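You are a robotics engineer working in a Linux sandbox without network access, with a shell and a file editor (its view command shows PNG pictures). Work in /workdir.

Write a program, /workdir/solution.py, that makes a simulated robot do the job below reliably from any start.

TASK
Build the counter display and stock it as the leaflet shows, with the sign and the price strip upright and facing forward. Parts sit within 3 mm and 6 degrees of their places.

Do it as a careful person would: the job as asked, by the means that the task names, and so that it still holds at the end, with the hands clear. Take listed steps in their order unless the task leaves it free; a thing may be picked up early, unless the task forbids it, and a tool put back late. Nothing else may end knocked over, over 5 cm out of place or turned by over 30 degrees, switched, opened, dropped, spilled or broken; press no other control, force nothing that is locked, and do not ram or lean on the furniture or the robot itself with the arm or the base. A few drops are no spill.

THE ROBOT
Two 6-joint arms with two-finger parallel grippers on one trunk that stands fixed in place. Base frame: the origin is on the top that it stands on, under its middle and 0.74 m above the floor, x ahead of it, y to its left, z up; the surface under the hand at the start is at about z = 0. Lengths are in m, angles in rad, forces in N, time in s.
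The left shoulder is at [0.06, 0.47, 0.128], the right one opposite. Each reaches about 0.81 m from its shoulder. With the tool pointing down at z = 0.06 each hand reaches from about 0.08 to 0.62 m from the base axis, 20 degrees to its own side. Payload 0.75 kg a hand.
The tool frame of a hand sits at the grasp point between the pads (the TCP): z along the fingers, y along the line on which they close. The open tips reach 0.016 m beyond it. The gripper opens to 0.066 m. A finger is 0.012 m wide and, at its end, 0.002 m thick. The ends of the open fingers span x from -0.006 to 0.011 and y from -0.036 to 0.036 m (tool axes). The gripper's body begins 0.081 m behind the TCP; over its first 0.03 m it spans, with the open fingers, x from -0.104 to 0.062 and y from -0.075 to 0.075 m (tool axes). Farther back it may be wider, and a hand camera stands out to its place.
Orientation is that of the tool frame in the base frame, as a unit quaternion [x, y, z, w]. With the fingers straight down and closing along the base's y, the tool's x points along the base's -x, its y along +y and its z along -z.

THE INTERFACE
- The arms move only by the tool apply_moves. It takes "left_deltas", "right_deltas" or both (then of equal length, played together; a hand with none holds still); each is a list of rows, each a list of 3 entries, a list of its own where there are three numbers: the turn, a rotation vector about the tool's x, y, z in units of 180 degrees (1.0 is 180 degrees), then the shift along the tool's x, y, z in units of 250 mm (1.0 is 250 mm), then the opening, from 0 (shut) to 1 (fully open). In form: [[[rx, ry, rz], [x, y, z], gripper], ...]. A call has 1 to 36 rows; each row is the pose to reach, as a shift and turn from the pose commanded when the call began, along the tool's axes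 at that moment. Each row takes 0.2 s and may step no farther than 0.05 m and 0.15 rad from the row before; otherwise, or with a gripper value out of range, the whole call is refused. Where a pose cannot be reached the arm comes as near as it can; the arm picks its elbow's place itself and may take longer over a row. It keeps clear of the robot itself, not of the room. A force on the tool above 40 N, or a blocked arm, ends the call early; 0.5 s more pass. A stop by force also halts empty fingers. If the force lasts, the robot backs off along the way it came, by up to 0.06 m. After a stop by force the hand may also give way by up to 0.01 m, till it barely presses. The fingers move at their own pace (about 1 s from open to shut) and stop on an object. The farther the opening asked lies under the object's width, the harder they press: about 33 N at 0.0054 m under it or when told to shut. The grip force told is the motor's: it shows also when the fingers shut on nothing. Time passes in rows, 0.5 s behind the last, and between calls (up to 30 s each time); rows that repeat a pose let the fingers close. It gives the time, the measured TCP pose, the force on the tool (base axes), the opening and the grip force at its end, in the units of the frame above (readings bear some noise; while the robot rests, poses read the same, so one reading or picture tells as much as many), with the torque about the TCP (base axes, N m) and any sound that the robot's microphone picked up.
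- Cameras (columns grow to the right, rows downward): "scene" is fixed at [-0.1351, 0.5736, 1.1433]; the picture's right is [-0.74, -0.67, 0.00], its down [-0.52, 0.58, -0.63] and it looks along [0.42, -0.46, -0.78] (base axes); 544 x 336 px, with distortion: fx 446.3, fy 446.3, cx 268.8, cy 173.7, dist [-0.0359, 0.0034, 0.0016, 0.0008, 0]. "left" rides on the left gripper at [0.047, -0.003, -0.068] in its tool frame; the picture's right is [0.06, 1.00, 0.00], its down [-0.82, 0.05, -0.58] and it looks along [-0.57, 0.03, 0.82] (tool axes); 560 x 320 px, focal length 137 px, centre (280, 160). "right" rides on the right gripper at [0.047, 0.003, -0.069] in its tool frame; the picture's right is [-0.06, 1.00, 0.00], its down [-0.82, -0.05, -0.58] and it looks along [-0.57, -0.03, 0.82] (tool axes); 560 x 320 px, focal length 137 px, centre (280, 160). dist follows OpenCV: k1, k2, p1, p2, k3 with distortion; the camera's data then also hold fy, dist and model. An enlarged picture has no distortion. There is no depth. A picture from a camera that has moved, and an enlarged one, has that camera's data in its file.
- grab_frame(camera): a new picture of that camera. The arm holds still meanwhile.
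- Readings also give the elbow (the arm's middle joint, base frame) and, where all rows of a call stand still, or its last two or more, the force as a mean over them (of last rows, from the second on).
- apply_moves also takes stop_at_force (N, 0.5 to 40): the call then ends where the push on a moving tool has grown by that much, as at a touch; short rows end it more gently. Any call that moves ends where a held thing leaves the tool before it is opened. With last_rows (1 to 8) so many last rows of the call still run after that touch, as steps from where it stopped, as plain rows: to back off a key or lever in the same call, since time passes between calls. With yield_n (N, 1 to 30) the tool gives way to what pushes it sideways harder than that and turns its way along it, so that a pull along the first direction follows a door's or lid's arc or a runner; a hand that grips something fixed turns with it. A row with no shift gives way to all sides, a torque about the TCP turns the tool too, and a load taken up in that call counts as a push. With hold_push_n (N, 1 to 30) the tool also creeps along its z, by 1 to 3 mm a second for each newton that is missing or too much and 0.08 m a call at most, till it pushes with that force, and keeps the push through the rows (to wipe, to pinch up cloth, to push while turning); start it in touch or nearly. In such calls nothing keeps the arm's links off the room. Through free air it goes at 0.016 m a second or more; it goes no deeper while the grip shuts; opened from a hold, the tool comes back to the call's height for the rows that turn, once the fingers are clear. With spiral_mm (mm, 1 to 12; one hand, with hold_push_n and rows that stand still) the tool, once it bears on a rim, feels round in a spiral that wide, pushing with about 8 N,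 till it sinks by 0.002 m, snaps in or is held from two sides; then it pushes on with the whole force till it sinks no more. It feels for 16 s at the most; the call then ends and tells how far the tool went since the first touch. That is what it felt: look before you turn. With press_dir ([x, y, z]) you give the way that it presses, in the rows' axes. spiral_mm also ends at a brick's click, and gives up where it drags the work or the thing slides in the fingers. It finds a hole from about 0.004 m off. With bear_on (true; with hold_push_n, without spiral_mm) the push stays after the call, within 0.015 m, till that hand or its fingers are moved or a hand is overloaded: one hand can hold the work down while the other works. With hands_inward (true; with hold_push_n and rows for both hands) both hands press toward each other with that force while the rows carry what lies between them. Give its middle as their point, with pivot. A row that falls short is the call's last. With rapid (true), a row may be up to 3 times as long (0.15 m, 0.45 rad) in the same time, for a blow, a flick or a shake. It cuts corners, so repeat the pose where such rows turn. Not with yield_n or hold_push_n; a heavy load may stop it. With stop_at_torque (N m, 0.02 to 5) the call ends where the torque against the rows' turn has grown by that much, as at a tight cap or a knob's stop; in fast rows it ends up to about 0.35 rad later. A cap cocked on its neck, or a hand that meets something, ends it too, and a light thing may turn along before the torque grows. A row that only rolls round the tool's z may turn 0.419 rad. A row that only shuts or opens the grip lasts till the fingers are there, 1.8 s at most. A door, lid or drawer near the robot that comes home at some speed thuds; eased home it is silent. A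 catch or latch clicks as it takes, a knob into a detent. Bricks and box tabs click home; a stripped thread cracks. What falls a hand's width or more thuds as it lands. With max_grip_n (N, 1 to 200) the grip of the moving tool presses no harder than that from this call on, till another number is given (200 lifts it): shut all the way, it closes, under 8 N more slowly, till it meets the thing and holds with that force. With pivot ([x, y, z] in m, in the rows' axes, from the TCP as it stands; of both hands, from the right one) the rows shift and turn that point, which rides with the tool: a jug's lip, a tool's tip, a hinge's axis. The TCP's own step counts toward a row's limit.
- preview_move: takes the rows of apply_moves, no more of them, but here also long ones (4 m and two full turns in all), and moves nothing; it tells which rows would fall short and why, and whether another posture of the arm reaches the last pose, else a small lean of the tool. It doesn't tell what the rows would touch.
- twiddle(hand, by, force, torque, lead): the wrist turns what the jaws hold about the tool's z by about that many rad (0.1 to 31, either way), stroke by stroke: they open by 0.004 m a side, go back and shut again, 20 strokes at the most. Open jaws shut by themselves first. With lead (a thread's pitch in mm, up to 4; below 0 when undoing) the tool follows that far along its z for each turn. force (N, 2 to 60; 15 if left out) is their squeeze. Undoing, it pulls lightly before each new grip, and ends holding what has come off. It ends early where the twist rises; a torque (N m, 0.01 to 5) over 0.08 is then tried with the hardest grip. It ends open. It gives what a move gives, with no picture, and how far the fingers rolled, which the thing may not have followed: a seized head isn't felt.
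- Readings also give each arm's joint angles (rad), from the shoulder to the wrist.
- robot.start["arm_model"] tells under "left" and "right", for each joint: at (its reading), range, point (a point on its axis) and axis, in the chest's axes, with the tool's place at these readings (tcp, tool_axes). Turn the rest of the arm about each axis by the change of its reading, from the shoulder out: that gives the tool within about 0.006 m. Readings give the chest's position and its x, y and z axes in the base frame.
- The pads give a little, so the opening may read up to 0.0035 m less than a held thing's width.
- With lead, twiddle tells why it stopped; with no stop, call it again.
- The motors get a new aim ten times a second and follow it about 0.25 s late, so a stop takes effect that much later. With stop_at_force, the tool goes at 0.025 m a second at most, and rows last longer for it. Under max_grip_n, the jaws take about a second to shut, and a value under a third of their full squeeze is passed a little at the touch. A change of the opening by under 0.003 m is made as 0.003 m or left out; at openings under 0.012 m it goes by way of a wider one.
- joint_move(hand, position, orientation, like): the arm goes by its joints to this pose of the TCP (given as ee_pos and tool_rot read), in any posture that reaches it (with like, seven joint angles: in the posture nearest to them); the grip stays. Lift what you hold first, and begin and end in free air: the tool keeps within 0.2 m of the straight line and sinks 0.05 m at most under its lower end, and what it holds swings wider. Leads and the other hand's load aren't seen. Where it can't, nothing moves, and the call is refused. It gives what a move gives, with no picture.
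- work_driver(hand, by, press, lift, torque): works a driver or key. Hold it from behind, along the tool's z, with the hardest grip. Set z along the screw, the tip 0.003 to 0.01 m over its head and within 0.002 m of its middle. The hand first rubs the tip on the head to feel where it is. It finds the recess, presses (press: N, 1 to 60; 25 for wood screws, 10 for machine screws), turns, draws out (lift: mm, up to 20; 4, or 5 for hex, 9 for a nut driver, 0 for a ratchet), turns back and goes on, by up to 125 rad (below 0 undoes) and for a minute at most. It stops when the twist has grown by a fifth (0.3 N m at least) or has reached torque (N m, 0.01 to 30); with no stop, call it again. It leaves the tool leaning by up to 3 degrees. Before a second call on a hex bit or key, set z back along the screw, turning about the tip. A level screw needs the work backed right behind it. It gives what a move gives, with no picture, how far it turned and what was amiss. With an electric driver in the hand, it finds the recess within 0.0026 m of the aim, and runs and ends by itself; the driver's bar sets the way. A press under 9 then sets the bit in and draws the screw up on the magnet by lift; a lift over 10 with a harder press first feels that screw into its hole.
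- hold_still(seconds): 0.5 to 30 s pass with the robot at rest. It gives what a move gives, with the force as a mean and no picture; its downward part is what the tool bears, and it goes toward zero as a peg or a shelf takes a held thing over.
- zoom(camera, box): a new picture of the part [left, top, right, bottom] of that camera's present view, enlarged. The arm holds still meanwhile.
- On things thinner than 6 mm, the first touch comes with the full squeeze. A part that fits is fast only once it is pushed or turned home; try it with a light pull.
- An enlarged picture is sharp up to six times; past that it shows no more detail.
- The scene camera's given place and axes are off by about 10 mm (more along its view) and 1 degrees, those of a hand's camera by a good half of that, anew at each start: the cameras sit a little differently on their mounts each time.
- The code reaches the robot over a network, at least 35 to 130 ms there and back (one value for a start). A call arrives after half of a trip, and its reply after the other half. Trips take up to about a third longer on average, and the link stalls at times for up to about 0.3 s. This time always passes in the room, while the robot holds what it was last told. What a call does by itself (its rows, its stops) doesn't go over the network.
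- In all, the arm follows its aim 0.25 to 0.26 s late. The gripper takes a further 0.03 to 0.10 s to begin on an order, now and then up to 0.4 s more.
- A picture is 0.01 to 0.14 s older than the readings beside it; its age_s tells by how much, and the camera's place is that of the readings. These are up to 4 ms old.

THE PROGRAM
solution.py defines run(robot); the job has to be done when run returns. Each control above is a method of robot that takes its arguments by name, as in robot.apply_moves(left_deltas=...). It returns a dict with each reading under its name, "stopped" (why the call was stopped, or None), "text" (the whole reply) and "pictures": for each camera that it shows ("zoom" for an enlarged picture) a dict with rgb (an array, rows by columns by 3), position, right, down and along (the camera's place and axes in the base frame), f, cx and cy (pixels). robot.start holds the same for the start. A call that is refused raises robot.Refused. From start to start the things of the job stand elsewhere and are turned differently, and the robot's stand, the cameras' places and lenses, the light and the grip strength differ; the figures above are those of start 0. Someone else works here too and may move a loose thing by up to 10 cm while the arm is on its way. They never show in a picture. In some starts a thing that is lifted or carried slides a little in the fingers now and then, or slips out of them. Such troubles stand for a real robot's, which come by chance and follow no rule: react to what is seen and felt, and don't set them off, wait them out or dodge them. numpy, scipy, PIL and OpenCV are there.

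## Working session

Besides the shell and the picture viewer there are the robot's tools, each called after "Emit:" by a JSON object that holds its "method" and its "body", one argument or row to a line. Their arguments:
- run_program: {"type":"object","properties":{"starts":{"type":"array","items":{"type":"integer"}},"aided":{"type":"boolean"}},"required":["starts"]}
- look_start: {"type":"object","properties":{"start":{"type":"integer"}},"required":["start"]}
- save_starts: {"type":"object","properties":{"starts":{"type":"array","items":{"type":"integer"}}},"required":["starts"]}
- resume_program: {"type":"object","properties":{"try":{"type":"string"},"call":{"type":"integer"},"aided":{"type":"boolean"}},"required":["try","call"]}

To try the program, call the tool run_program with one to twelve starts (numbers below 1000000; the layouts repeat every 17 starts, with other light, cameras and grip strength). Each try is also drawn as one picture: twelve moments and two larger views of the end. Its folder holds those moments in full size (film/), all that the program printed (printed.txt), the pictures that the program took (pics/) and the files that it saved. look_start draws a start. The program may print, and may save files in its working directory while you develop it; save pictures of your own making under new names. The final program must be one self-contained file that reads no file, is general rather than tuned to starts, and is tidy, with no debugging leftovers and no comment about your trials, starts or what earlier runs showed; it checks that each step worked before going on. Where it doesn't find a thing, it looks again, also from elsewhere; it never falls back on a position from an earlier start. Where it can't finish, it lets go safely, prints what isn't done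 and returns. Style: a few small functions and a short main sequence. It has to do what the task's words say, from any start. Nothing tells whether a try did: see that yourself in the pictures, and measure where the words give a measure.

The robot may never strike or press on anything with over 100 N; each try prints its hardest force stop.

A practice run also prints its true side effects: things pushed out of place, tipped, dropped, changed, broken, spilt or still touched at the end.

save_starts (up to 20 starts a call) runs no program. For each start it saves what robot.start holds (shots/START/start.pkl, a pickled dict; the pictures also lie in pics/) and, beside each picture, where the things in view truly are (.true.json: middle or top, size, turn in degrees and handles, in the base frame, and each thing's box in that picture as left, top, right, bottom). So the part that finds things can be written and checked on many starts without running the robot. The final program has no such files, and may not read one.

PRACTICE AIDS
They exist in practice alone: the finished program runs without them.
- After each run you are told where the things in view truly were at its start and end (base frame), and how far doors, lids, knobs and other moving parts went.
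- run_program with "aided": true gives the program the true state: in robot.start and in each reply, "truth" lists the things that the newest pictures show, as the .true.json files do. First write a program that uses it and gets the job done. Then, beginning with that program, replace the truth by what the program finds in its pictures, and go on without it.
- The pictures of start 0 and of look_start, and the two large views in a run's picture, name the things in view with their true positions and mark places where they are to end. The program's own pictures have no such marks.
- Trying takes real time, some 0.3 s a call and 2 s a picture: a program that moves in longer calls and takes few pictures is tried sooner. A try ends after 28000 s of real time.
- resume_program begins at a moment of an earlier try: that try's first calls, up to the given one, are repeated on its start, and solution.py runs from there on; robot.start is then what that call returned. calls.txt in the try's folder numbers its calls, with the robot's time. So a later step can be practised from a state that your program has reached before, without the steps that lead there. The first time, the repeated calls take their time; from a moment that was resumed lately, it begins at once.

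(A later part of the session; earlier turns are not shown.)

```bash
cd /workdir && ls && wc -l src/* && cat src/1_geometry.py src/2_shapes.py
```

```text
an1.py
an2.py
an3.py
build.py
core.py
dev.pkl
dry.py
ed.py
exp.py
fake.py
lg.sh
lib0.py
mont.py
off.py
old
pics
rect.py
runs
shots
show.py
showlog.py
solution.py
src
start0
survey.pkl
tmp
vis.py
vis2.py
   66 src/1_geometry.py
  107 src/2_shapes.py
  219 src/3_vision.py
  223 src/4_arm.py
   88 src/5_things.py
  307 src/6_cell.py
  477 src/7_job.py
   68 src/dev.py
   16 src/exp1.py
   12 src/exp2.py
   19 src/exp_pole.py
   21 src/exp_self.py
   19 src/exp_stand.py
 1642 total
"""Builds and stocks the counter display with two arms."""
import contextlib
import functools
import itertools
from collections import namedtuple

import cv2
import numpy as np
from numpy.linalg import inv, norm
from scipy.optimize import least_squares
from scipy.spatial import ConvexHull
from scipy.spatial.distance import cdist
from scipy.spatial.transform import Rotation

MM, DEG = 1e-3, np.pi / 180
RANDOM = np.random.default_rng(0)


class Trouble(Exception):
    """A step did not work."""


# ---------------------------------------------------------------- poses (4 x 4 matrices)

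def pose(place=(0, 0, 0), turn=np.eye(3)):
    T = np.eye(4)
    T[:3, :3], T[:3, 3] = turn, place
    return T


def apply(T, points):
    return np.asarray(points, float) @ T[:3, :3].T + T[:3, 3]


def twist(x):
    return pose(x[:3], cv2.Rodrigues(np.array(x[3:], float))[0])


def untwist(T):
    return np.r_[T[:3, 3], Rotation.from_matrix(T[:3, :3]).as_rotvec()]


def rx(a):
    return np.array([[1, 0, 0], [0, np.cos(a), -np.sin(a)], [0, np.sin(a), np.cos(a)]])


def ry(a):
    return np.array([[np.cos(a), 0, np.sin(a)], [0, 1, 0], [-np.sin(a), 0, np.cos(a)]])


def rz(a):
    return np.array([[np.cos(a), -np.sin(a), 0], [np.sin(a), np.cos(a), 0], [0, 0, 1]])


def lean(azimuth, tilt, roll=0):
    """Tool axes whose fingers point `tilt` degrees off straight down, toward `azimuth`."""
    return rz(azimuth * DEG) @ ry(np.pi - tilt * DEG) @ rz(roll * DEG)


def raised(T, height):
    return pose((0, 0, height)) @ T


def spread(shift, turn):
    """Standard deviations of a pose, from mm and degrees."""
    return np.r_[np.ones(3) * shift * MM, np.ones(3) * turn * DEG]


# ---------------------------------------------------------------- shapes of the things (mm)

def box(x0, x1, y0, y1, z0, z1, colour=None, hollow=False):
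    ring = [(x0, y0), (x1, y0), (x1, y1), (x0, y1)]
    return [(*p, z0) for p in ring], [(*p, z1) for p in ring], colour, hollow


def drum(r0, r1, z0, z1, colour=None, hollow=False, y=0):
    angles = np.arange(28) * np.pi / 14
    low, high = ([(r * np.cos(a), y + r * np.sin(a), z) for a in angles] for r, z in ((r0, z0), (r1, z1)))
    return low, high, colour, hollow


class Shape:
    """Convex parts of one colour each, and points with tangents along their edges. Probes are weighted points just
    inside and (below 0) just outside of the edges. The origin is the middle of the foot."""

    def __init__(self, *parts, pitch=4):
        self.parts, self.probes, points, tangents, pairs = [], [], [], [], []
        for low, high, colour, hollow in parts:
            corners = np.array([low, high]) * MM
            planes = np.unique(ConvexHull(np.vstack(corners)).equations.round(6), axis=0)
            self.parts.append((planes, colour, hollow))
            rings = [(ring, np.roll(ring, 1, 0)) for ring in corners]
            broad = np.ptp(np.vstack(corners), axis=0) > 6.5 * MM
            for a, b in itertools.chain(*(zip(*ends) for ends in (rings[1:] if hollow else [corners, *rings]))):
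                count = max(1, round(norm(b - a) / (pitch * MM)))
                points += [a + (b - a) * (k + 0.5) / count for k in range(count)]
                tangents += [(b - a) / norm(b - a)] * count
                if colour not in (None, 'bottle') and broad[2] and not hollow:
                    outward = planes[np.abs(planes @ [*points[-1], 1]) < 1e-5, :3].sum(0) * broad
                    pairs += [(p - 2 * MM * outward, p + 6 * MM * outward, tangents[-1], colour) for p in points[-count:]]
        self.points, self.tangents = np.array(points), np.array(tangents)
        self.centre = (self.points.min(0) + self.points.max(0)) / 2
        self.radius = norm(self.points - self.centre, axis=1).max() + 3 * MM
        pairs = [pair for pair in pairs if all((planes @ [*pair[1], 1]).max() > 0 for planes, _, _ in self.parts)]
        pairs = pairs[::len(pairs) // 90 + 1]
        for inside, outside, tangent, colour in pairs:
            weight = sum((tangent @ pair[2]) ** 2 for pair in pairs) ** -0.5
            self.probes += [(inside, colour, weight), (outside, colour, -weight)]


WELLS = (75, 25, -25, -75)


def board_shape(colour, well):
    return Shape(box(-24, 24, -121, 121, 0, 14, colour),
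                 *[box(-11, 11, y - 3.6, y + 3.6, 1, 14.05, colour, True) for y in (-105, 105)],
                 *[drum(well, well, 5, 14.05, colour, True, y) for y in WELLS])


def jar_shape(colour):
    return Shape(drum(17, 18, 0, 3.7, 'white'), drum(18, 18, 3.7, 20.7, colour), drum(18, 18, 20.7, 22.4, 'white'),
                 drum(18, 18, 22.4, 33.7, colour), pitch=2.5)


def leaflet_shape():
    """A board that leans back from its front edge, known by five of its drawings: their colour, middle (across and
    up the board), half length, half height and slant."""
    foot, top = ([(x, -214, z), (193, -214, z), (193, 214, z), (x, 214, z)] for x, z in ((-6, 0), (147, 265)))
    shape = Shape((foot, top, None, False), pitch=50)
    for colour, across, up, length, height, slant in (
            ('green', 152, 82, 45, 11, 0), ('green', 56, 213, 33, 6, 0.2), ('blue', 58, 104, 32, 8, 0.2),
            ('blue', 158, 227, 31, 12, 0.2), ('brown', -150, 195, 38, 13, 0.2)):
        for u, v in itertools.product((-1.25, -0.8, -0.4, 0, 0.4, 0.8, 1.25), (-1.7, -0.5, 0.5, 1.7)):
            point = ry(30 * DEG) @ [0, -across - u * length, up + v * height - slant * u * length]
            shape.probes += [(point * MM, colour, 1 if max(abs(u), abs(v)) < 1 else -0.7)] * (min(abs(u), abs(v)) < 1)
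    return shape


PLINTH = Shape(box(-76, 76, -125, 125, 0, 20, 'brown'), box(-66.55, -61.45, -91, 91, 6, 20.05, 'brown', True),
               *[box(-30.6, 60.6, y - 3.6, y + 3.6, 6, 20.05, 'brown', True) for y in (-105, 105)])
SIDE = Shape(*[box(x0, x1, -3, 3, z0, z1, 'wood') for x0, x1, z0, z1 in (
    (-45, 45, 0, 20), (-65, 57, 14, 36), (-50, -30, 30, 49), (-15, 57, 30, 76), (0, 20, 70, 89),
    (36, 57, 70, 104), (36, 43.5, 100, 144), (48.5, 57, 100, 144))], pitch=3)
SIGN = Shape(box(-2, 2, -115, 115, 0, 85, 'blue'), box(2, 2.02, -115, 115, 0, 85, 'wood', True))
STRIP = Shape(box(-2, 2, -90, 90, 0, 36, 'yellow'), box(2, 2.02, -90, 90, 0, 36, 'wood', True), pitch=3)
SPRAY = Shape(drum(12.5, 15, 0, 2.7, 'bottle'), drum(15, 15, 2.7, 15.3, 'bottle'), drum(15, 15, 15.3, 24.5, 'blue'),
              drum(15, 15, 24.5, 33.3, 'bottle'), drum(15, 13.4, 33.3, 36.8, 'bottle'),
              drum(13.4, 7, 36.8, 42, 'bottle'), drum(10.1, 10.1, 43.5, 56.8, 'lime'),
              drum(8, 8, 56.8, 77.7, 'lime'), pitch=2.5)
LEAFLET = leaflet_shape()
RACK = Shape(box(-110, 160, -135, 135, 0, 18), pitch=50)
POLE = Shape(drum(65, 65, 0, 70), drum(45, 45, 0, 900), pitch=1000)
ARM_BASE = Shape(drum(108, 108, 0, 25), pitch=1000)
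NEIGHBOURS = Shape(box(-80, 500, 550, 900, 0, 150), box(-200, 500, -1000, -630, 0, 150), pitch=2000)
UNSEEN = Shape(box(-700, 700, -900, 900, 0, 85), box(-85, 135, 160, 410, 0, 155), pitch=2000)


class Body:
    """Something with a pose, which may ride on another body or in a hand."""

    def __init__(self, T, shape=None, parent=None):
        self.shape = shape
        self.put(T, parent)

    @property
    def T(self):
        return self.local if self.parent is None else self.parent.T @ self.local

    def put(self, T, parent=None):
        self.parent, self.local = parent, T if parent is None else inv(parent.T) @ T

    def points(self, step=1):
        return apply(self.T, self.shape.points[::step])
```

```bash
cd /workdir && cat src/3_vision.py
```

```text
# ---------------------------------------------------------------- seeing

# hue (degrees) and its spread, least and most chroma, in white-balanced log colour
COLOURS = {'brown': (-39, 11, 0.2, 0.62), 'wood': (-60, 11, 0.18, 0.75), 'blue': (133, 18, 0.3, 9),
           'yellow': (-82, 11, 0.42, 9), 'green': (-141, 9, 0.4, 9), 'lime': (-131, 8, 0.45, 9),
           'orange': (-50, 11, 0.58, 9), 'red': (-3, 15, 0.5, 9), 'teal': (177, 15, 0.35, 9),
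           'purple': (62, 18, 0.35, 9), 'bottle': (-17, 18, 0.07, 0.45)}
FRAME = np.array([560, 320])


def soft(x):
    return 0.5 + 0.5 * np.tanh(x)


def log_colour(rgb):
    r, g, b = np.moveaxis(np.log(cv2.GaussianBlur(rgb.astype(np.float32), (0, 0), 0.6) + 4), -1, 0)
    return np.stack([r - g, b - g, (r + g + b) / 3], -1)


def table_colour(rgb):
    pixels = log_colour(rgb).reshape(-1, 3)
    grey = pixels[(norm(pixels[:, :2], axis=1) < 0.25) & (pixels[:, 2] > 4.3)]
    return np.median(grey[grey[:, 2] > np.percentile(grey[:, 2], 30)], 0)


def sample(image, uv):
    u, v = np.moveaxis((uv - 0.5).astype(np.float32), -1, 0)
    return cv2.remap(image, u, v, cv2.INTER_LINEAR, borderMode=cv2.BORDER_REPLICATE)


def cast(bodies, camera, rays):
    """Where rays first meet the bodies: the depth, the colour, and whether that is a top face."""
    depth, colours, top = np.full(len(rays), np.inf), np.full(len(rays), '', object), np.zeros(len(rays), bool)
    for body in bodies:
        A = inv(body.T) @ camera
        eye, ways = A[:3, 3], rays @ A[:3, :3].T
        near = np.flatnonzero(norm(np.cross(body.shape.centre - eye, ways), axis=1) < body.shape.radius * norm(ways, axis=1))
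        for planes, colour, hollow in body.shape.parts if len(near) else ():
            rate = ways[near] @ planes[:, :3].T + 1e-12
            t = -(planes[:, :3] @ eye + planes[:, 3]) / rate
            entries = np.where(rate < 0, t, 0)
            entry = entries.max(1)
            hit = (entry > 0) & (entry < np.where(rate < 0, np.inf, t).min(1)) & (entry < depth[near])
            depth[near[hit]], colours[near[hit]] = entry[hit], colour
            top[near[hit]] = (planes[entries[hit].argmax(1), 2] > 0.9) & (not hollow)
    return depth, colours, top


def hidden(eye, points, balls):
    """Which points lie behind one of the balls (x, y, z, radius)."""
    length = norm(points - eye, axis=1, keepdims=True)
    to = balls[:, :3] - eye
    along = (points - eye) / length @ to.T
    return (((to ** 2).sum(1) - along ** 2 < (balls[:, 3] + 1.5 * MM) ** 2) & (along > 0) & (along < length)).any(1)


class View:
    """A picture, its camera (a body) and the balls that stand for the robot's parts in it."""

    def __init__(self, picture, camera, white, balls):
        self.rgb, self.camera, self.white, self.balls = picture['rgb'], camera, white, balls
        self.f, self.centre = picture['f'], np.array([picture['cx'], picture['cy']])
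        self.maps = {}

    def likeness(self, colour):
        """How much each pixel looks like that colour, from 0 to 1. 'light' gives the log brightness instead, and
        'clear' whether the robot is out of the way."""
        if colour not in self.maps:
            a, b, light = np.moveaxis(log_colour(self.rgb) - self.white, -1, 0)
            chroma = np.hypot(a, b)
            if colour == 'light':
                like = light
            elif colour == 'clear':
                pixels = np.moveaxis(np.mgrid[2:FRAME[1]:4, 2:FRAME[0]:4][::-1], 0, -1)
                ends = apply(self.camera.T, np.insert((pixels - self.centre) / self.f, 2, 1, -1))
                free = ~hidden(self.camera.T[:3, 3], ends.reshape(-1, 3), self.balls)
                like = cv2.resize(free.reshape(ends.shape[:2]) * 1.0, FRAME)
            elif colour == 'white':
                like = soft((0.13 - chroma) / 0.04) * np.clip((light + 0.9) / 0.6, 0, 1) * (0.5 + 0.5 * soft(light / 0.12))
            elif colour == 'pale':
                grey = soft((0.13 - chroma) / 0.04) * soft((light + 0.5) / 0.1)
                around = cv2.blur(grey * light, (61, 61)) / (cv2.blur(grey, (61, 61)) + 1e-3)
                like = grey * soft((light - around - 0.12) / 0.05)
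            else:
                hue, width, least, most = COLOURS[colour]
                off = (np.arctan2(b, a) / DEG - hue + 180) % 360 - 180
                like = soft((chroma / least - 1) * 4) * soft((1 - chroma / most) * 8) / (1 + (off / width) ** 4)
                like *= soft((-0.6 - light) / 0.2) if colour == 'bottle' else soft((light + 2.3) / 0.3)
            self.maps[colour] = like.astype(np.float32)
        return self.maps[colour]

    def project(self, points):
        """Pixels, depths and whether they are in the picture."""
        seen = apply(inv(self.camera.T), points)
        uv = self.centre + self.f * seen[..., :2] / np.maximum(seen[..., 2:], 1e-3)
        return uv, seen[..., 2], (seen[..., 2] > 0.02) & (uv > 3).all(-1) & (uv < FRAME - 3).all(-1)

    def shows(self, points, bodies):
        """Which of the points neither the robot nor the bodies hide."""
        _, depth, shown = self.project(points)
        nearest = cast(bodies, self.camera.T, apply(inv(self.camera.T), points) / depth[:, None])[0]
        return shown & (nearest > depth - 3 * MM) & ~hidden(self.camera.T[:3, 3], points, self.balls)

    def outline(self, body, bodies):
        """The body's edge points that should show, with their normals and what lies to either side."""
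        points = apply(body.T, body.shape.points)
        uv, depth, shown = self.project(points)
        along = self.project(points + 1e-4 * body.shape.tangents @ body.T[:3, :3].T)[0] - uv
        shown &= norm(along, axis=1) > 0.25e-4 * self.f / np.maximum(depth, 1e-3)
        index = np.flatnonzero(shown)
        index = index[~hidden(self.camera.T[:3, 3], points[index], self.balls)]
        uv, depth, along = uv[index], depth[index], along[index]
        normal = along[:, ::-1] * [-1, 1] / norm(along, axis=1, keepdims=True)
        beside = np.vstack([uv + step * normal for step in (-0.05, 0.05, -2, 2)])
        rays = np.c_[(beside - self.centre) / self.f, np.ones(len(beside))]
        far, colour, top = (x.reshape(4, -1) for x in cast(bodies, self.camera.T, rays))
        keep = (np.abs(np.minimum(far[0], far[1]) - depth) < 0.7 * MM) & ((colour[0] != colour[1]) | (top[0] != top[1]))
        keep &= (colour[:2] == colour[2:]).all(0) & (top[:2] == top[2:]).all(0) & (colour[:2] != None).all(0)
        return index[keep], uv[keep], normal[keep], colour[:2, keep], top[0, keep]

    def edges(self, body, bodies, reach):
        """Seeks each expected edge point within reach (m): which were sought, which found, their pixels and normals."""
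        index, uv, normal, colour, top = self.outline(body, bodies)
        if not len(index):
            return index, index, uv, normal
        reach = np.clip(reach * self.f / np.median(self.project(apply(body.T, body.shape.points[index]))[1]), 1.5, 60)
        steps = np.arange(-reach - 3, reach + 3.01, 0.5)
        grid = uv[:, None] + steps[:, None] * normal[:, None]
        rgb = self.rgb.astype(np.float32)
        profile = sum(sample(rgb, grid + k * normal[:, None, ::-1] * [1, -1]) for k in (-1, 0, 1)) / 3
        slope = norm(profile[:, 3:-1] + profile[:, 4:] - profile[:, 1:-3] - profile[:, :-4], axis=-1)[:, 2:-2] / 2
        side = sample(self.likeness('light'), grid) * ((colour[0] == colour[1]) * np.where(top, 3, -3))[:, None]
        for name in set(colour.ravel()) - {''}:
            side += sample(self.likeness(name), grid) * (1.0 * (colour[0] == name) - (colour[1] == name))[:, None]
        change = np.minimum(side[:, :-10] - side[:, 10:], 1)
        before, here, after, steps = slope[:, :-2], slope[:, 1:-1], slope[:, 2:], steps[5:-5]
        score = ((here >= before) & (here > after) & (here > 4) & (change > 0.2)) * change * np.sqrt(here)
        score *= np.exp(-(steps / reach) ** 2)
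        rows = np.flatnonzero(score.max(1) > 0)
        best = rows, score[rows].argmax(1)
        offset = steps[best[1]] + 0.25 * (before - after)[best] / (before - 2 * here + after)[best]
        return index, index[rows], uv[rows] + offset[:, None] * normal[rows], normal[rows]


def share_found(shape, expected, found):
    """The share of the expected edge points that was found, among those that fix the worst-fixed axis."""
    overall = (len(found) + 4) / (len(expected) + 8)
    telling = 1 - shape.tangents ** 2
    return ((telling[found].sum(0) + 10 * overall) / (telling[expected].sum(0) + 10)).min()


def fit(views, free, sought, bodies, reaches=(6, 4, 2.5, 1.5, 1)):
    """Moves the free bodies and cameras (each with its spread) till the edges of the sought bodies lie on those
    in the pictures. Gives the share of each sought body's edges that was found, and the covariance."""
    block = {body: slice(6 * k, 6 * k + 6) for k, body in enumerate(free)}
    prior = np.diag(1 / np.concatenate(list(free.values())) ** 2)
    moved = np.zeros(len(prior))
    for reach in reaches:
        matches = [(view, body, *view.edges(body, bodies, reach * MM)) for view in views for body in sought]
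        for _ in range(4):
            H, g, tally = prior.copy(), prior @ moved, {body: ([], []) for body in sought}
            for view, body, expected, found, pixels, normal in matches:
                points = apply(body.T, body.shape.points[found])
                uv, depth, _ = view.project(points)
                miss = ((uv - pixels) * normal).sum(1)
                pull = np.c_[normal * view.f, -((uv - view.centre) * normal).sum(1)] / depth[:, None] @ view.camera.T[:3, :3].T
                J = np.zeros((len(miss), len(prior)))
                for owner, sign in ((view.camera, -1), (body, 1), (body.parent, 1)):
                    if owner in block:
                        own = sign * pull @ owner.T[:3, :3]
                        J[:, block[owner]] = np.c_[own, np.cross(apply(inv(owner.T), points), own)]
                scale = np.maximum(0.6, reach * MM * view.f / depth / 3)
                weight = 1 / (scale * (1 + (miss / scale) ** 2)) ** 2
                H, g = H + J.T @ (weight[:, None] * J), g + J.T @ (weight * miss)
                tally[body][0].extend(expected)
                tally[body][1].extend(found[np.abs(miss) < 1.3 * scale])
            step = -np.linalg.solve(H, g)
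            moved += step
            for body in free:
                body.local = body.local @ twist(step[block[body]])
    return {body: share_found(body.shape, *tally[body]) for body in sought}, inv(H)


CELL, BACKWARD = 4 * MM, cv2.INTER_LINEAR | cv2.WARP_INVERSE_MAP
TABLE = np.stack(np.meshgrid(np.arange(-0.06, 0.74, CELL), np.arange(-0.7, 0.62, CELL), 0, indexing='ij'), -1)[:, :, 0]


def evidence(views, colour, height):
    """How much the views, taken together, show that colour at that height over each cell of the table."""
    total, weight = 0, 0.3
    grid = np.array([[0, CELL, TABLE[0, 0, 0]], [CELL, 0, TABLE[0, 0, 1]], [0, 0, height], [0, 0, 1]])
    rows, columns = np.ogrid[:TABLE.shape[0], :TABLE.shape[1]]
    for view in views:
        lens = np.c_[np.diag([view.f, view.f, 0])[:, :2], [*view.centre - 0.5, 1]]
        H = lens @ (inv(view.camera.T) @ grid)[:3]
        like, clear = (cv2.warpPerspective(view.likeness(name), H, TABLE.shape[1::-1], flags=BACKWARD)
                       for name in (colour.replace('white', 'pale'), 'clear'))
        depth = (H[2, 0] * columns + H[2, 1] * rows + H[2, 2]).astype(np.float32)
        trust = clear * (depth > 0.02) * (0.3 / np.maximum(depth, 0.2))
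        total, weight = total + trust * like, weight + trust
    return total / weight


def search(shape, rests, views):
    """Poses on the table at which the pictures show the shape's colours, the likeliest first, with their scores."""
    layer = functools.cache(lambda colour, level: evidence(views, colour, level * CELL))
    scores = np.zeros((len(rests), *TABLE.shape[:2]), np.float32)
    for score, rest in zip(scores, rests):
        for point, colour, weight in shape.probes:
            x, y, z = np.round(apply(rest, point) / CELL).astype(int)
            score += np.float32(weight) * np.roll(layer(colour, max(z, 0)), (-x, -y), (0, 1))
    best, found = scores.max(0) * 2 / sum(abs(weight) for _, _, weight in shape.probes), []
    for _ in range(8):
        cell = np.unravel_index(best.argmax(), best.shape)
        found.append((pose(TABLE[cell]) @ rests[scores[:, cell[0], cell[1]].argmax()], best[cell]))
        best[norm(TABLE - TABLE[cell], axis=-1) < 0.018] = -1
    return found
```

```bash
cd /workdir && cat src/4_arm.py src/5_things.py
```

```text
# ---------------------------------------------------------------- the arms

UPPER_ARM, FOREARM, HAND, OPEN = np.array([0.05955, 0, 0.3]), 0.3, 0.1997, 0.066
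LIMITS = np.array([[-1.12, -1.7, 0.48, -2.95, 0.35, -2.95], [1.328, 1.12, 2.95, 2.95, 2.08, 2.95]])
STOPS = np.r_[1.335, np.full(5, np.pi)]
ERRORS = np.r_[np.full(6, 0.03), spread(np.array([40, 40, 6]), np.array([0.6, 0.6, 4])), spread(np.array([7, 7, 12]), 0.6)]


def finger_balls():
    """Balls that fill one finger: x, y from its inner face, z, radius (mm)."""
    balls = []
    for z in (14.5, 11, 7, 2, -4, -11, -20, -31, -44, -60, -76):
        back = min(16 - z, 71)
        inner, outer, wide = 0.25 + 0.095 * back, 1.85 + 0.41 * back, 5 + 0.32 * back
        radius = max(1.2, (outer - inner) / 2)
        balls += [(2.7 - 0.04 * back + x, outer - radius, z, radius) for x in np.linspace(radius - wide, wide - radius, 4)]
    return np.array(balls) * MM


FINGER = finger_balls()
GRIPPER = MM * np.array([(x, y, -106, 31) for x in (-18, 10) for y in (-54, -18, 18, 54)] + [
    (52, 0, -86, 24), (30, 0, -112, 28), (-96, 0, -123, 42), (-58, 0, -123, 36), (0, 0, -150, 48), (0, 0, -190, 48)])


def hand_balls(T, width):
    fingers = [(FINGER + [0, width / 2, 0, 0]) * [1, sign, 1, 1] for sign in (1, -1)]
    balls = np.vstack([*fingers, GRIPPER])
    return np.c_[apply(T, balls[:, :3]), balls[:, 3]]


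def from_shoulder(q, sign=1):
    """The tool's pose in this posture, with the shoulder as the origin."""
    swing = rz(sign * q[0])
    forearm = swing @ ry(q[1] + q[2])
    R = forearm @ rz(sign * q[3]) @ ry(q[4]) @ rz(sign * q[5])
    return pose(swing @ ry(q[1]) @ UPPER_ARM + FOREARM * forearm[:, 2] + HAND * R[:, 2], R)


def cramped(q):
    """By how much the hand comes too near to its own arm's foot or upper arm."""
    if q[2] < 2.2:
        return -1
    hand = hand_balls(from_shoulder(np.r_[0, q[1:]]), OPEN)
    to_foot = norm(np.maximum(0, np.c_[norm(hand[:, :2], axis=1) - 0.086, hand[:, 2] + 0.057]), axis=1)
    to_arm = cdist(hand[:, :3], np.outer(np.linspace(0, 0.13, 5), ry(q[1])[:, 2])).min(1)
    return (hand[:, 3] + np.maximum(0.038 - to_foot, 0.064 - to_arm)).max()


def allowed(q, slack=0):
    return (q > LIMITS[0] - slack).all() and (q < np.minimum(LIMITS[1] + slack, STOPS)).all() and cramped(q) < 0.2 * slack


def camera_pose(picture):
    U, _, V = np.linalg.svd(np.stack([picture['right'], picture['down'], picture['along']], 1))
    return pose(picture['position'], U @ V)


class Arm:
    """One arm: its geometry with the errors found by calibration, and moves that allow for the joints' friction."""

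    def __init__(self, robot, name):
        self.robot, self.name, self.sign = robot, name, 1 if name == 'right' else -1
        model, picture = robot.start['arm_model'][name], robot.start['pictures'][name]
        self.shoulder = np.array(model['point'][1]) + [0, 0, robot.start['chest position'][2]]
        self.mount = inv(self.forward(np.delete(model['at'], 2))) @ camera_pose(picture)
        self.white, self.focal = table_colour(picture['rgb'][:160]), picture['f']
        self.lag = np.array([[-2, 2, -2, -3, -2, -2], [2, 38, 13, 4, 4, 4]]) * 1e-3
        self.sightings, self.opening, self.in_step, self.base = [], OPEN, False, Body(None)
        self.set_errors(np.zeros(18))
        self.read(robot.start)
        self.aim = self.q.copy()

    def set_errors(self, errors):
        self.errors, self.offsets = errors, errors[:6]
        self.base.local, self.eye = twist(errors[6:12]), self.mount @ twist(errors[12:])

    def forward(self, q):
        return pose(self.shoulder) @ from_shoulder(q, self.sign)

    def tool(self, q):
        return self.base.T @ self.forward(q + self.offsets)

    @property
    def T(self):
        return self.tool(self.q)

    def joints(self, T):
        """The joint readings at which the tool truly has this pose; the elbow straightens if it is too far."""
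        T = inv(self.base.T) @ T
        wrist, upper = T[:3, 3] - HAND * T[:3, 2] - self.shoulder, norm(UPPER_ARM)
        swing, crook = np.arctan2(wrist[1], wrist[0]), np.arctan2(UPPER_ARM[0], UPPER_ARM[2])
        bend = np.arccos(np.clip((wrist @ wrist - upper ** 2 - FOREARM ** 2) / (2 * upper * FOREARM), -1, 1))
        lift = np.arctan2(norm(wrist[:2]), wrist[2]) - np.arctan2(FOREARM * np.sin(bend), upper + FOREARM * np.cos(bend))
        M = (rz(swing) @ ry(lift + bend)).T @ T[:3, :3]
        return np.array([self.sign * swing, lift - crook, bend + crook, self.sign * np.arctan2(M[1, 2], M[0, 2]),
                         np.arccos(np.clip(M[2, 2], -1, 1)), self.sign * np.arctan2(M[2, 1], -M[2, 0])]) - self.offsets

    def balls(self, q, width):
        T = self.tool(q)
        shoulder, elbow = apply(self.base.T, [self.shoulder, self.shoulder + rz(self.sign * q[0]) @ ry(q[1]) @ UPPER_ARM])
        links = np.vstack([np.linspace(T[:3, 3] - HAND * T[:3, 2], elbow, 7), np.linspace(elbow, shoulder, 6)[1:4]])
        return np.vstack([hand_balls(T, width), np.c_[links, np.full(len(links), 0.048)]])

    def refined(self, q, T, turn_error):
        """The rounded joint readings, made finer by a tool pose that was read with them."""
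        def gap(q):
            return untwist(inv(T) @ self.forward(q)) / spread(0.1, turn_error)
        J = np.stack([(gap(q + 1e-6 * e) - gap(q)) / 1e-6 for e in np.eye(6)], 1)
        return q - np.linalg.solve(J.T @ J + np.eye(6) / 5e-4 ** 2, J.T @ gap(q))

    def read(self, reply):
        T = pose(reply[self.name + '_ee_pos'], Rotation.from_quat(reply[self.name + '_tool_rot']).as_matrix())
        self.q = self.refined(np.delete(reply[self.name + '_joint angles'], 2), T, 0.06)
        self.width = reply[self.name + '_grip_width']

    def trail(self, q):
        """By how much the joints stay behind their aim, going up and going down; the shoulder's grows with the reach."""
        reach = norm((self.forward(q) @ [0, 0, -HAND / 2, 1])[:2] - self.shoulder[:2])
        return self.lag + np.outer([0.02, 0.075], np.eye(6)[1]) * (reach - 0.5)

    def get_in_step(self):
        """Makes the robot's commanded pose the one that is reckoned with here (in free air only)."""
        T = self.forward(self.aim)
        try:
            self.read(self.robot.joint_move(hand=self.name, position=T[:3, 3].tolist(), like=np.insert(self.aim, 2, 0).tolist(),
                                            orientation=Rotation.from_matrix(T[:3, :3]).as_quat().tolist()))
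            self.in_step = True
        except self.robot.Refused:
            pass

    def rows(self, a, b):
        x = untwist(inv(self.forward(a)) @ self.forward(b))
        return int(max(norm(x[:3]) / 0.044, norm(x[3:]) / 0.13)) + 1

    def send(self, aims, **options):
        """Aims at these postures in turn, with more between them where a step would be too long."""
        aims = np.minimum(aims, STOPS)
        aims = [q for a, b in zip([self.aim, *aims], aims) for q in np.linspace(a, b, self.rows(a, b) + 1)[1:]]
        for first in range(0, len(aims), 36):
            part, back = aims[first:first + 36], inv(self.forward(self.aim))
            steps = [untwist(back @ self.forward(q)) for q in part]
            rows = [[(x[3:] / np.pi).tolist(), (x[:3] / 0.25).tolist(), self.opening / OPEN] for x in steps]
            try:
                reply = self.robot.apply_moves(**{self.name + '_deltas': rows}, **options)
            except self.robot.Refused as refusal:
                raise Trouble(f'a move of the {self.name} arm was refused: {refusal}')
            self.read(reply)
            DEV['force'] = reply.get(self.name + '_gripper_force')  #dev
            self.aim = part[-1]
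            if reply['stopped'] or 'out of reach' in reply['text']:
                self.aim, self.in_step = self.q - self.trail(self.q).mean(0), False
                print('!', [v for k, v in reply.items() if 'reach' in k], self.q, part[-1])  #dev
                raise Trouble(f'the {self.name} arm was stopped: {reply["stopped"] or "out of reach"}')

    def follow(self, path, free=True):
        """Goes through these joint readings, aiming past each by what the joints trail; learns that in free air.
        Where a joint turns back, its slack is first taken up gently."""
        aims, at, aim, way, run = [], self.q, self.aim, np.zeros(6), np.zeros(6)
        for q in path:
            moves, sign = np.abs(q - at) > 6e-4, np.sign(q - at)
            run = np.where(moves, run * (sign == way) + np.abs(q - at), run)
            trail = np.where(sign > 0, *self.trail(q))
            taut = np.where(moves, at - trail, aim)
            aims += list(np.linspace(aim, taut, int(np.abs(taut - aim).max() / 0.015) + 1)[1:])
            aim = np.where(moves, q - trail, aim)
            at, way = np.where(moves, q, at), np.where(moves, sign, way)
            aims.append(aim)
        self.send(aims + aims[-1:])
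        DEV.setdefault('moves', []).append(dict(arm=self.name, q=self.q, aim=self.aim, way=way, run=run, want=path[-1], path=np.array(path), free=free, held=self.opening == 0))  #dev
        for j in np.flatnonzero(run > 0.008) if free else ():
            back = int(way[j] < 0)
            self.lag[back, j] += (0.5 if j in (1, 2) else 0.2) * (self.q[j] - self.aim[j] - self.trail(self.q)[back, j])

    def line(self, A, B, step=0.02):
        x = untwist(inv(A) @ B)
        count = int(max(norm(x[:3]) / step, norm(x[3:]) / 0.08)) + 1
        return [self.joints(A @ twist(x * (k + 1) / count)) for k in range(count)]

    def swing(self, a, b, step=0.028):
        """The straight way between two postures, in even steps of the tool."""
        share = np.linspace(0, 1, 13)
        tools = [self.forward(a + (b - a) * s) for s in share]
        moves = [untwist(inv(A) @ B) for A, B in zip(tools, tools[1:])]
        length = np.cumsum([0] + [max(norm(x[:3]) / step, norm(x[3:]) / 0.09, 1e-6) for x in moves])
        return [a + (b - a) * s for s in np.interp(np.linspace(0, length[-1], int(length[-1]) + 2)[1:], length, share)]

    def go(self, T, step=0.02, free=True):
        self.follow(self.line(self.T, T, step), free)

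    def settle(self, T):
        """Makes up for what the tool has stayed behind; tells whether it is near enough then."""
        for tolerance in (1.5, 1.5, 2, 2.5, 3):
            if norm((self.T - T)[:3, 3]) > tolerance * MM:
                self.go(T)
        return norm((self.T - T)[:3, 3]) < 5 * MM

    def jaws(self, opening, force=200):
        self.opening = float(np.clip(opening, 0, OPEN))
        self.send([self.aim], max_grip_n=force)

    def rise(self, height):
        way = self.line(self.T, raised(self.T, height), 0.01)
        path = list(itertools.takewhile(lambda q: allowed(q, 0.022), way))
        if path:
            self.follow(path)

    def calibrate(self, camera, covariance):
        """Adds a sighting of the camera's pose, and fits the joints' offsets, the arm's base and the camera's mount
        to all of them but one that is far off."""
        def misses(errors):
            self.set_errors(errors)
            seen = [weight @ untwist(inv(self.tool(q) @ self.eye) @ T) for q, T, weight in self.sightings]
            return np.concatenate([errors / ERRORS, *seen])

        weight = np.linalg.cholesky(inv(covariance + np.diag(spread(0.4, 0.12) ** 2))).T
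        self.sightings.append((self.q, camera, weight))
        solution = least_squares(misses, self.errors, x_scale=ERRORS, loss='soft_l1', f_scale=2)
        off = norm(misses(solution.x)[18:].reshape(-1, 6), axis=1)
        print('  off', off.round(1))  #dev
        if len(off) > 5 and off.max() > 12:
            del self.sightings[off.argmax()]


# ---------------------------------------------------------------- the parts and how to hold them

PINCH = np.array([2.7, 0, 10]) * MM
Grasp = namedtuple('Grasp', 'T width cost lean', defaults=[np.eye(4)])


def pinches(width, points, azimuths, tilts, cost=0):
    """Grasps, in a thing's axes, that pinch it at one of the points (mm); the first point is the best."""
    grasps = []
    for point, azimuth, tilt in itertools.product(np.array(points) * MM, azimuths, tilts):
        T = pose(point, lean(azimuth, tilt)) @ pose(-PINCH)
        awkward = 1.2 * (1 + T[2, 2]) + 0.3 * (tilt > 0) + 8 * norm(point - np.array(points[0]) * MM)
        grasps.append(Grasp(T, width * MM, cost + awkward))
    return grasps


def yaws(degrees):
    return [pose(turn=rz(a * DEG)) for a in degrees]


def resting(shape, degrees, turn=np.eye(3), level=0):
    """Poses in which the shape, so turned, rests at that level (mm) with its middle over the origin."""
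    T = pose(turn=turn) @ pose(-shape.centre)
    return [yaw @ raised(T, level * MM - apply(T, shape.points)[:, 2].min()) for yaw in yaws(degrees)]


class Thing(Body):
    """A part of the display. Its seat is in the plinth's axes. It comes to it from `ahead` in front and sinks in by
    `depth`, the last `drop` by itself (all in mm). It may rest in each of the groups of poses; `alike` are the
    turns that leave it the same. A thing that `slides` is not centred by its seat."""

    def __init__(self, name, shape, seat, depth, grasps, rests, alike=(0,), supports=(), drop=0, ahead=0,
                 slides=False):
        super().__init__(None, shape)
        self.name, self.seat, self.supports = name, pose(np.array(seat) * MM), supports
        self.depth, self.drop, self.ahead = depth * MM, drop * MM, ahead * MM
        self.slides, self.stands = slides, len(alike) > 1
        self.grasps = sorted(grasps, key=lambda grasp: grasp.cost)
        self.rests, self.alike, self.round = rests, yaws(alike), len(alike) > 2
        self.found, self.done, self.troubles = False, False, 0
        self.home = self.stop = self.grasp = None

    @contextlib.contextmanager
    def blamed(self):
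        """Counts a failure of the enclosed steps as one of this thing's troubles."""
        try:
            yield
        except Exception:
            self.troubles += 1
            raise


def parts_of_display():
    """The parts in the order of the leaflet's steps."""
    tilts, all_round, square = range(-60, 61, 10), range(0, 360, 10), np.arange(-9, 10, 3)

    def side(name, y):
        grasps = pinches(6, [(8, 0, 60), (-3, 0, 50), (16, 0, 48)], (0, 180), range(-55, 56, 5))
        play = [pose(turn=rx(a * DEG)) for a in (-3.5, 3.5)]
        grasps += [grasp._replace(lean=T, cost=grasp.cost + 0.25) for grasp in grasps for T in play]
        rests = [resting(SIDE, 90 + square, level=4)] + [resting(SIDE, range(0, 360, 6), rx(a * DEG)) for a in (90, -90)]
        return Thing(f'{name} side', SIDE, (15, y, 6), 14, grasps, rests)

    def board(colour, well, x, z):
        shape, grasps = board_shape(colour, well), pinches(48, [(0, 0, 10.5)], (90,), range(-40, 41, 5))
        grasps += pinches(52 - 2 * well, [(0, 0, 13)], (0,), range(-40, 41, 5), cost=2)
        rests = [resting(shape, range(0, 180, 3))]
        return Thing(f'{colour} board', shape, (x, 0, z), 13, grasps, rests, (0, 180), sides, ahead=8)

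    def plate(name, shape, seat, depth, points, **more):
        rests = [resting(shape, square, level=4), resting(shape, range(0, 180, 3), ry(90 * DEG))]
        return Thing(name, shape, seat, depth, pinches(4, points, (90, 270), tilts), rests, **more)

    def good(name, shape, seat, width, height, shelf, ahead):
        rests = [resting(shape, (0,)), resting(shape, all_round, ry(90 * DEG))]
        return Thing(name, shape, seat, 9, pinches(width, [(0, 0, height)], (0,), tilts), rests, all_round, [shelf], ahead=ahead)

    sides = [side('right', -105), side('left', 105)]
    white, green = board('white', 19, -25, 42), board('green', 16, 25, 82)
    return [*sides, white, green,
            plate('price strip', STRIP, (-64, 0, 6), 14, [(0, 0, 34), (0, 30, 34)], drop=7, ahead=3),
            plate('sign', SIGN, (61, 0, 110), 40, [(0, y, 76) for y in (0, 25, 50, 75)], supports=sides,
                  drop=2, slides=True),
            *[good('spray', SPRAY, (25, y, 87), 30, 28, green, 0) for y in WELLS],
            *[good(f'{colour} jar', jar_shape(colour), (-25, y, 47), 36, 25, white, 3)
              for colour, y in zip(('red', 'orange', 'teal', 'purple'), WELLS)]]
```

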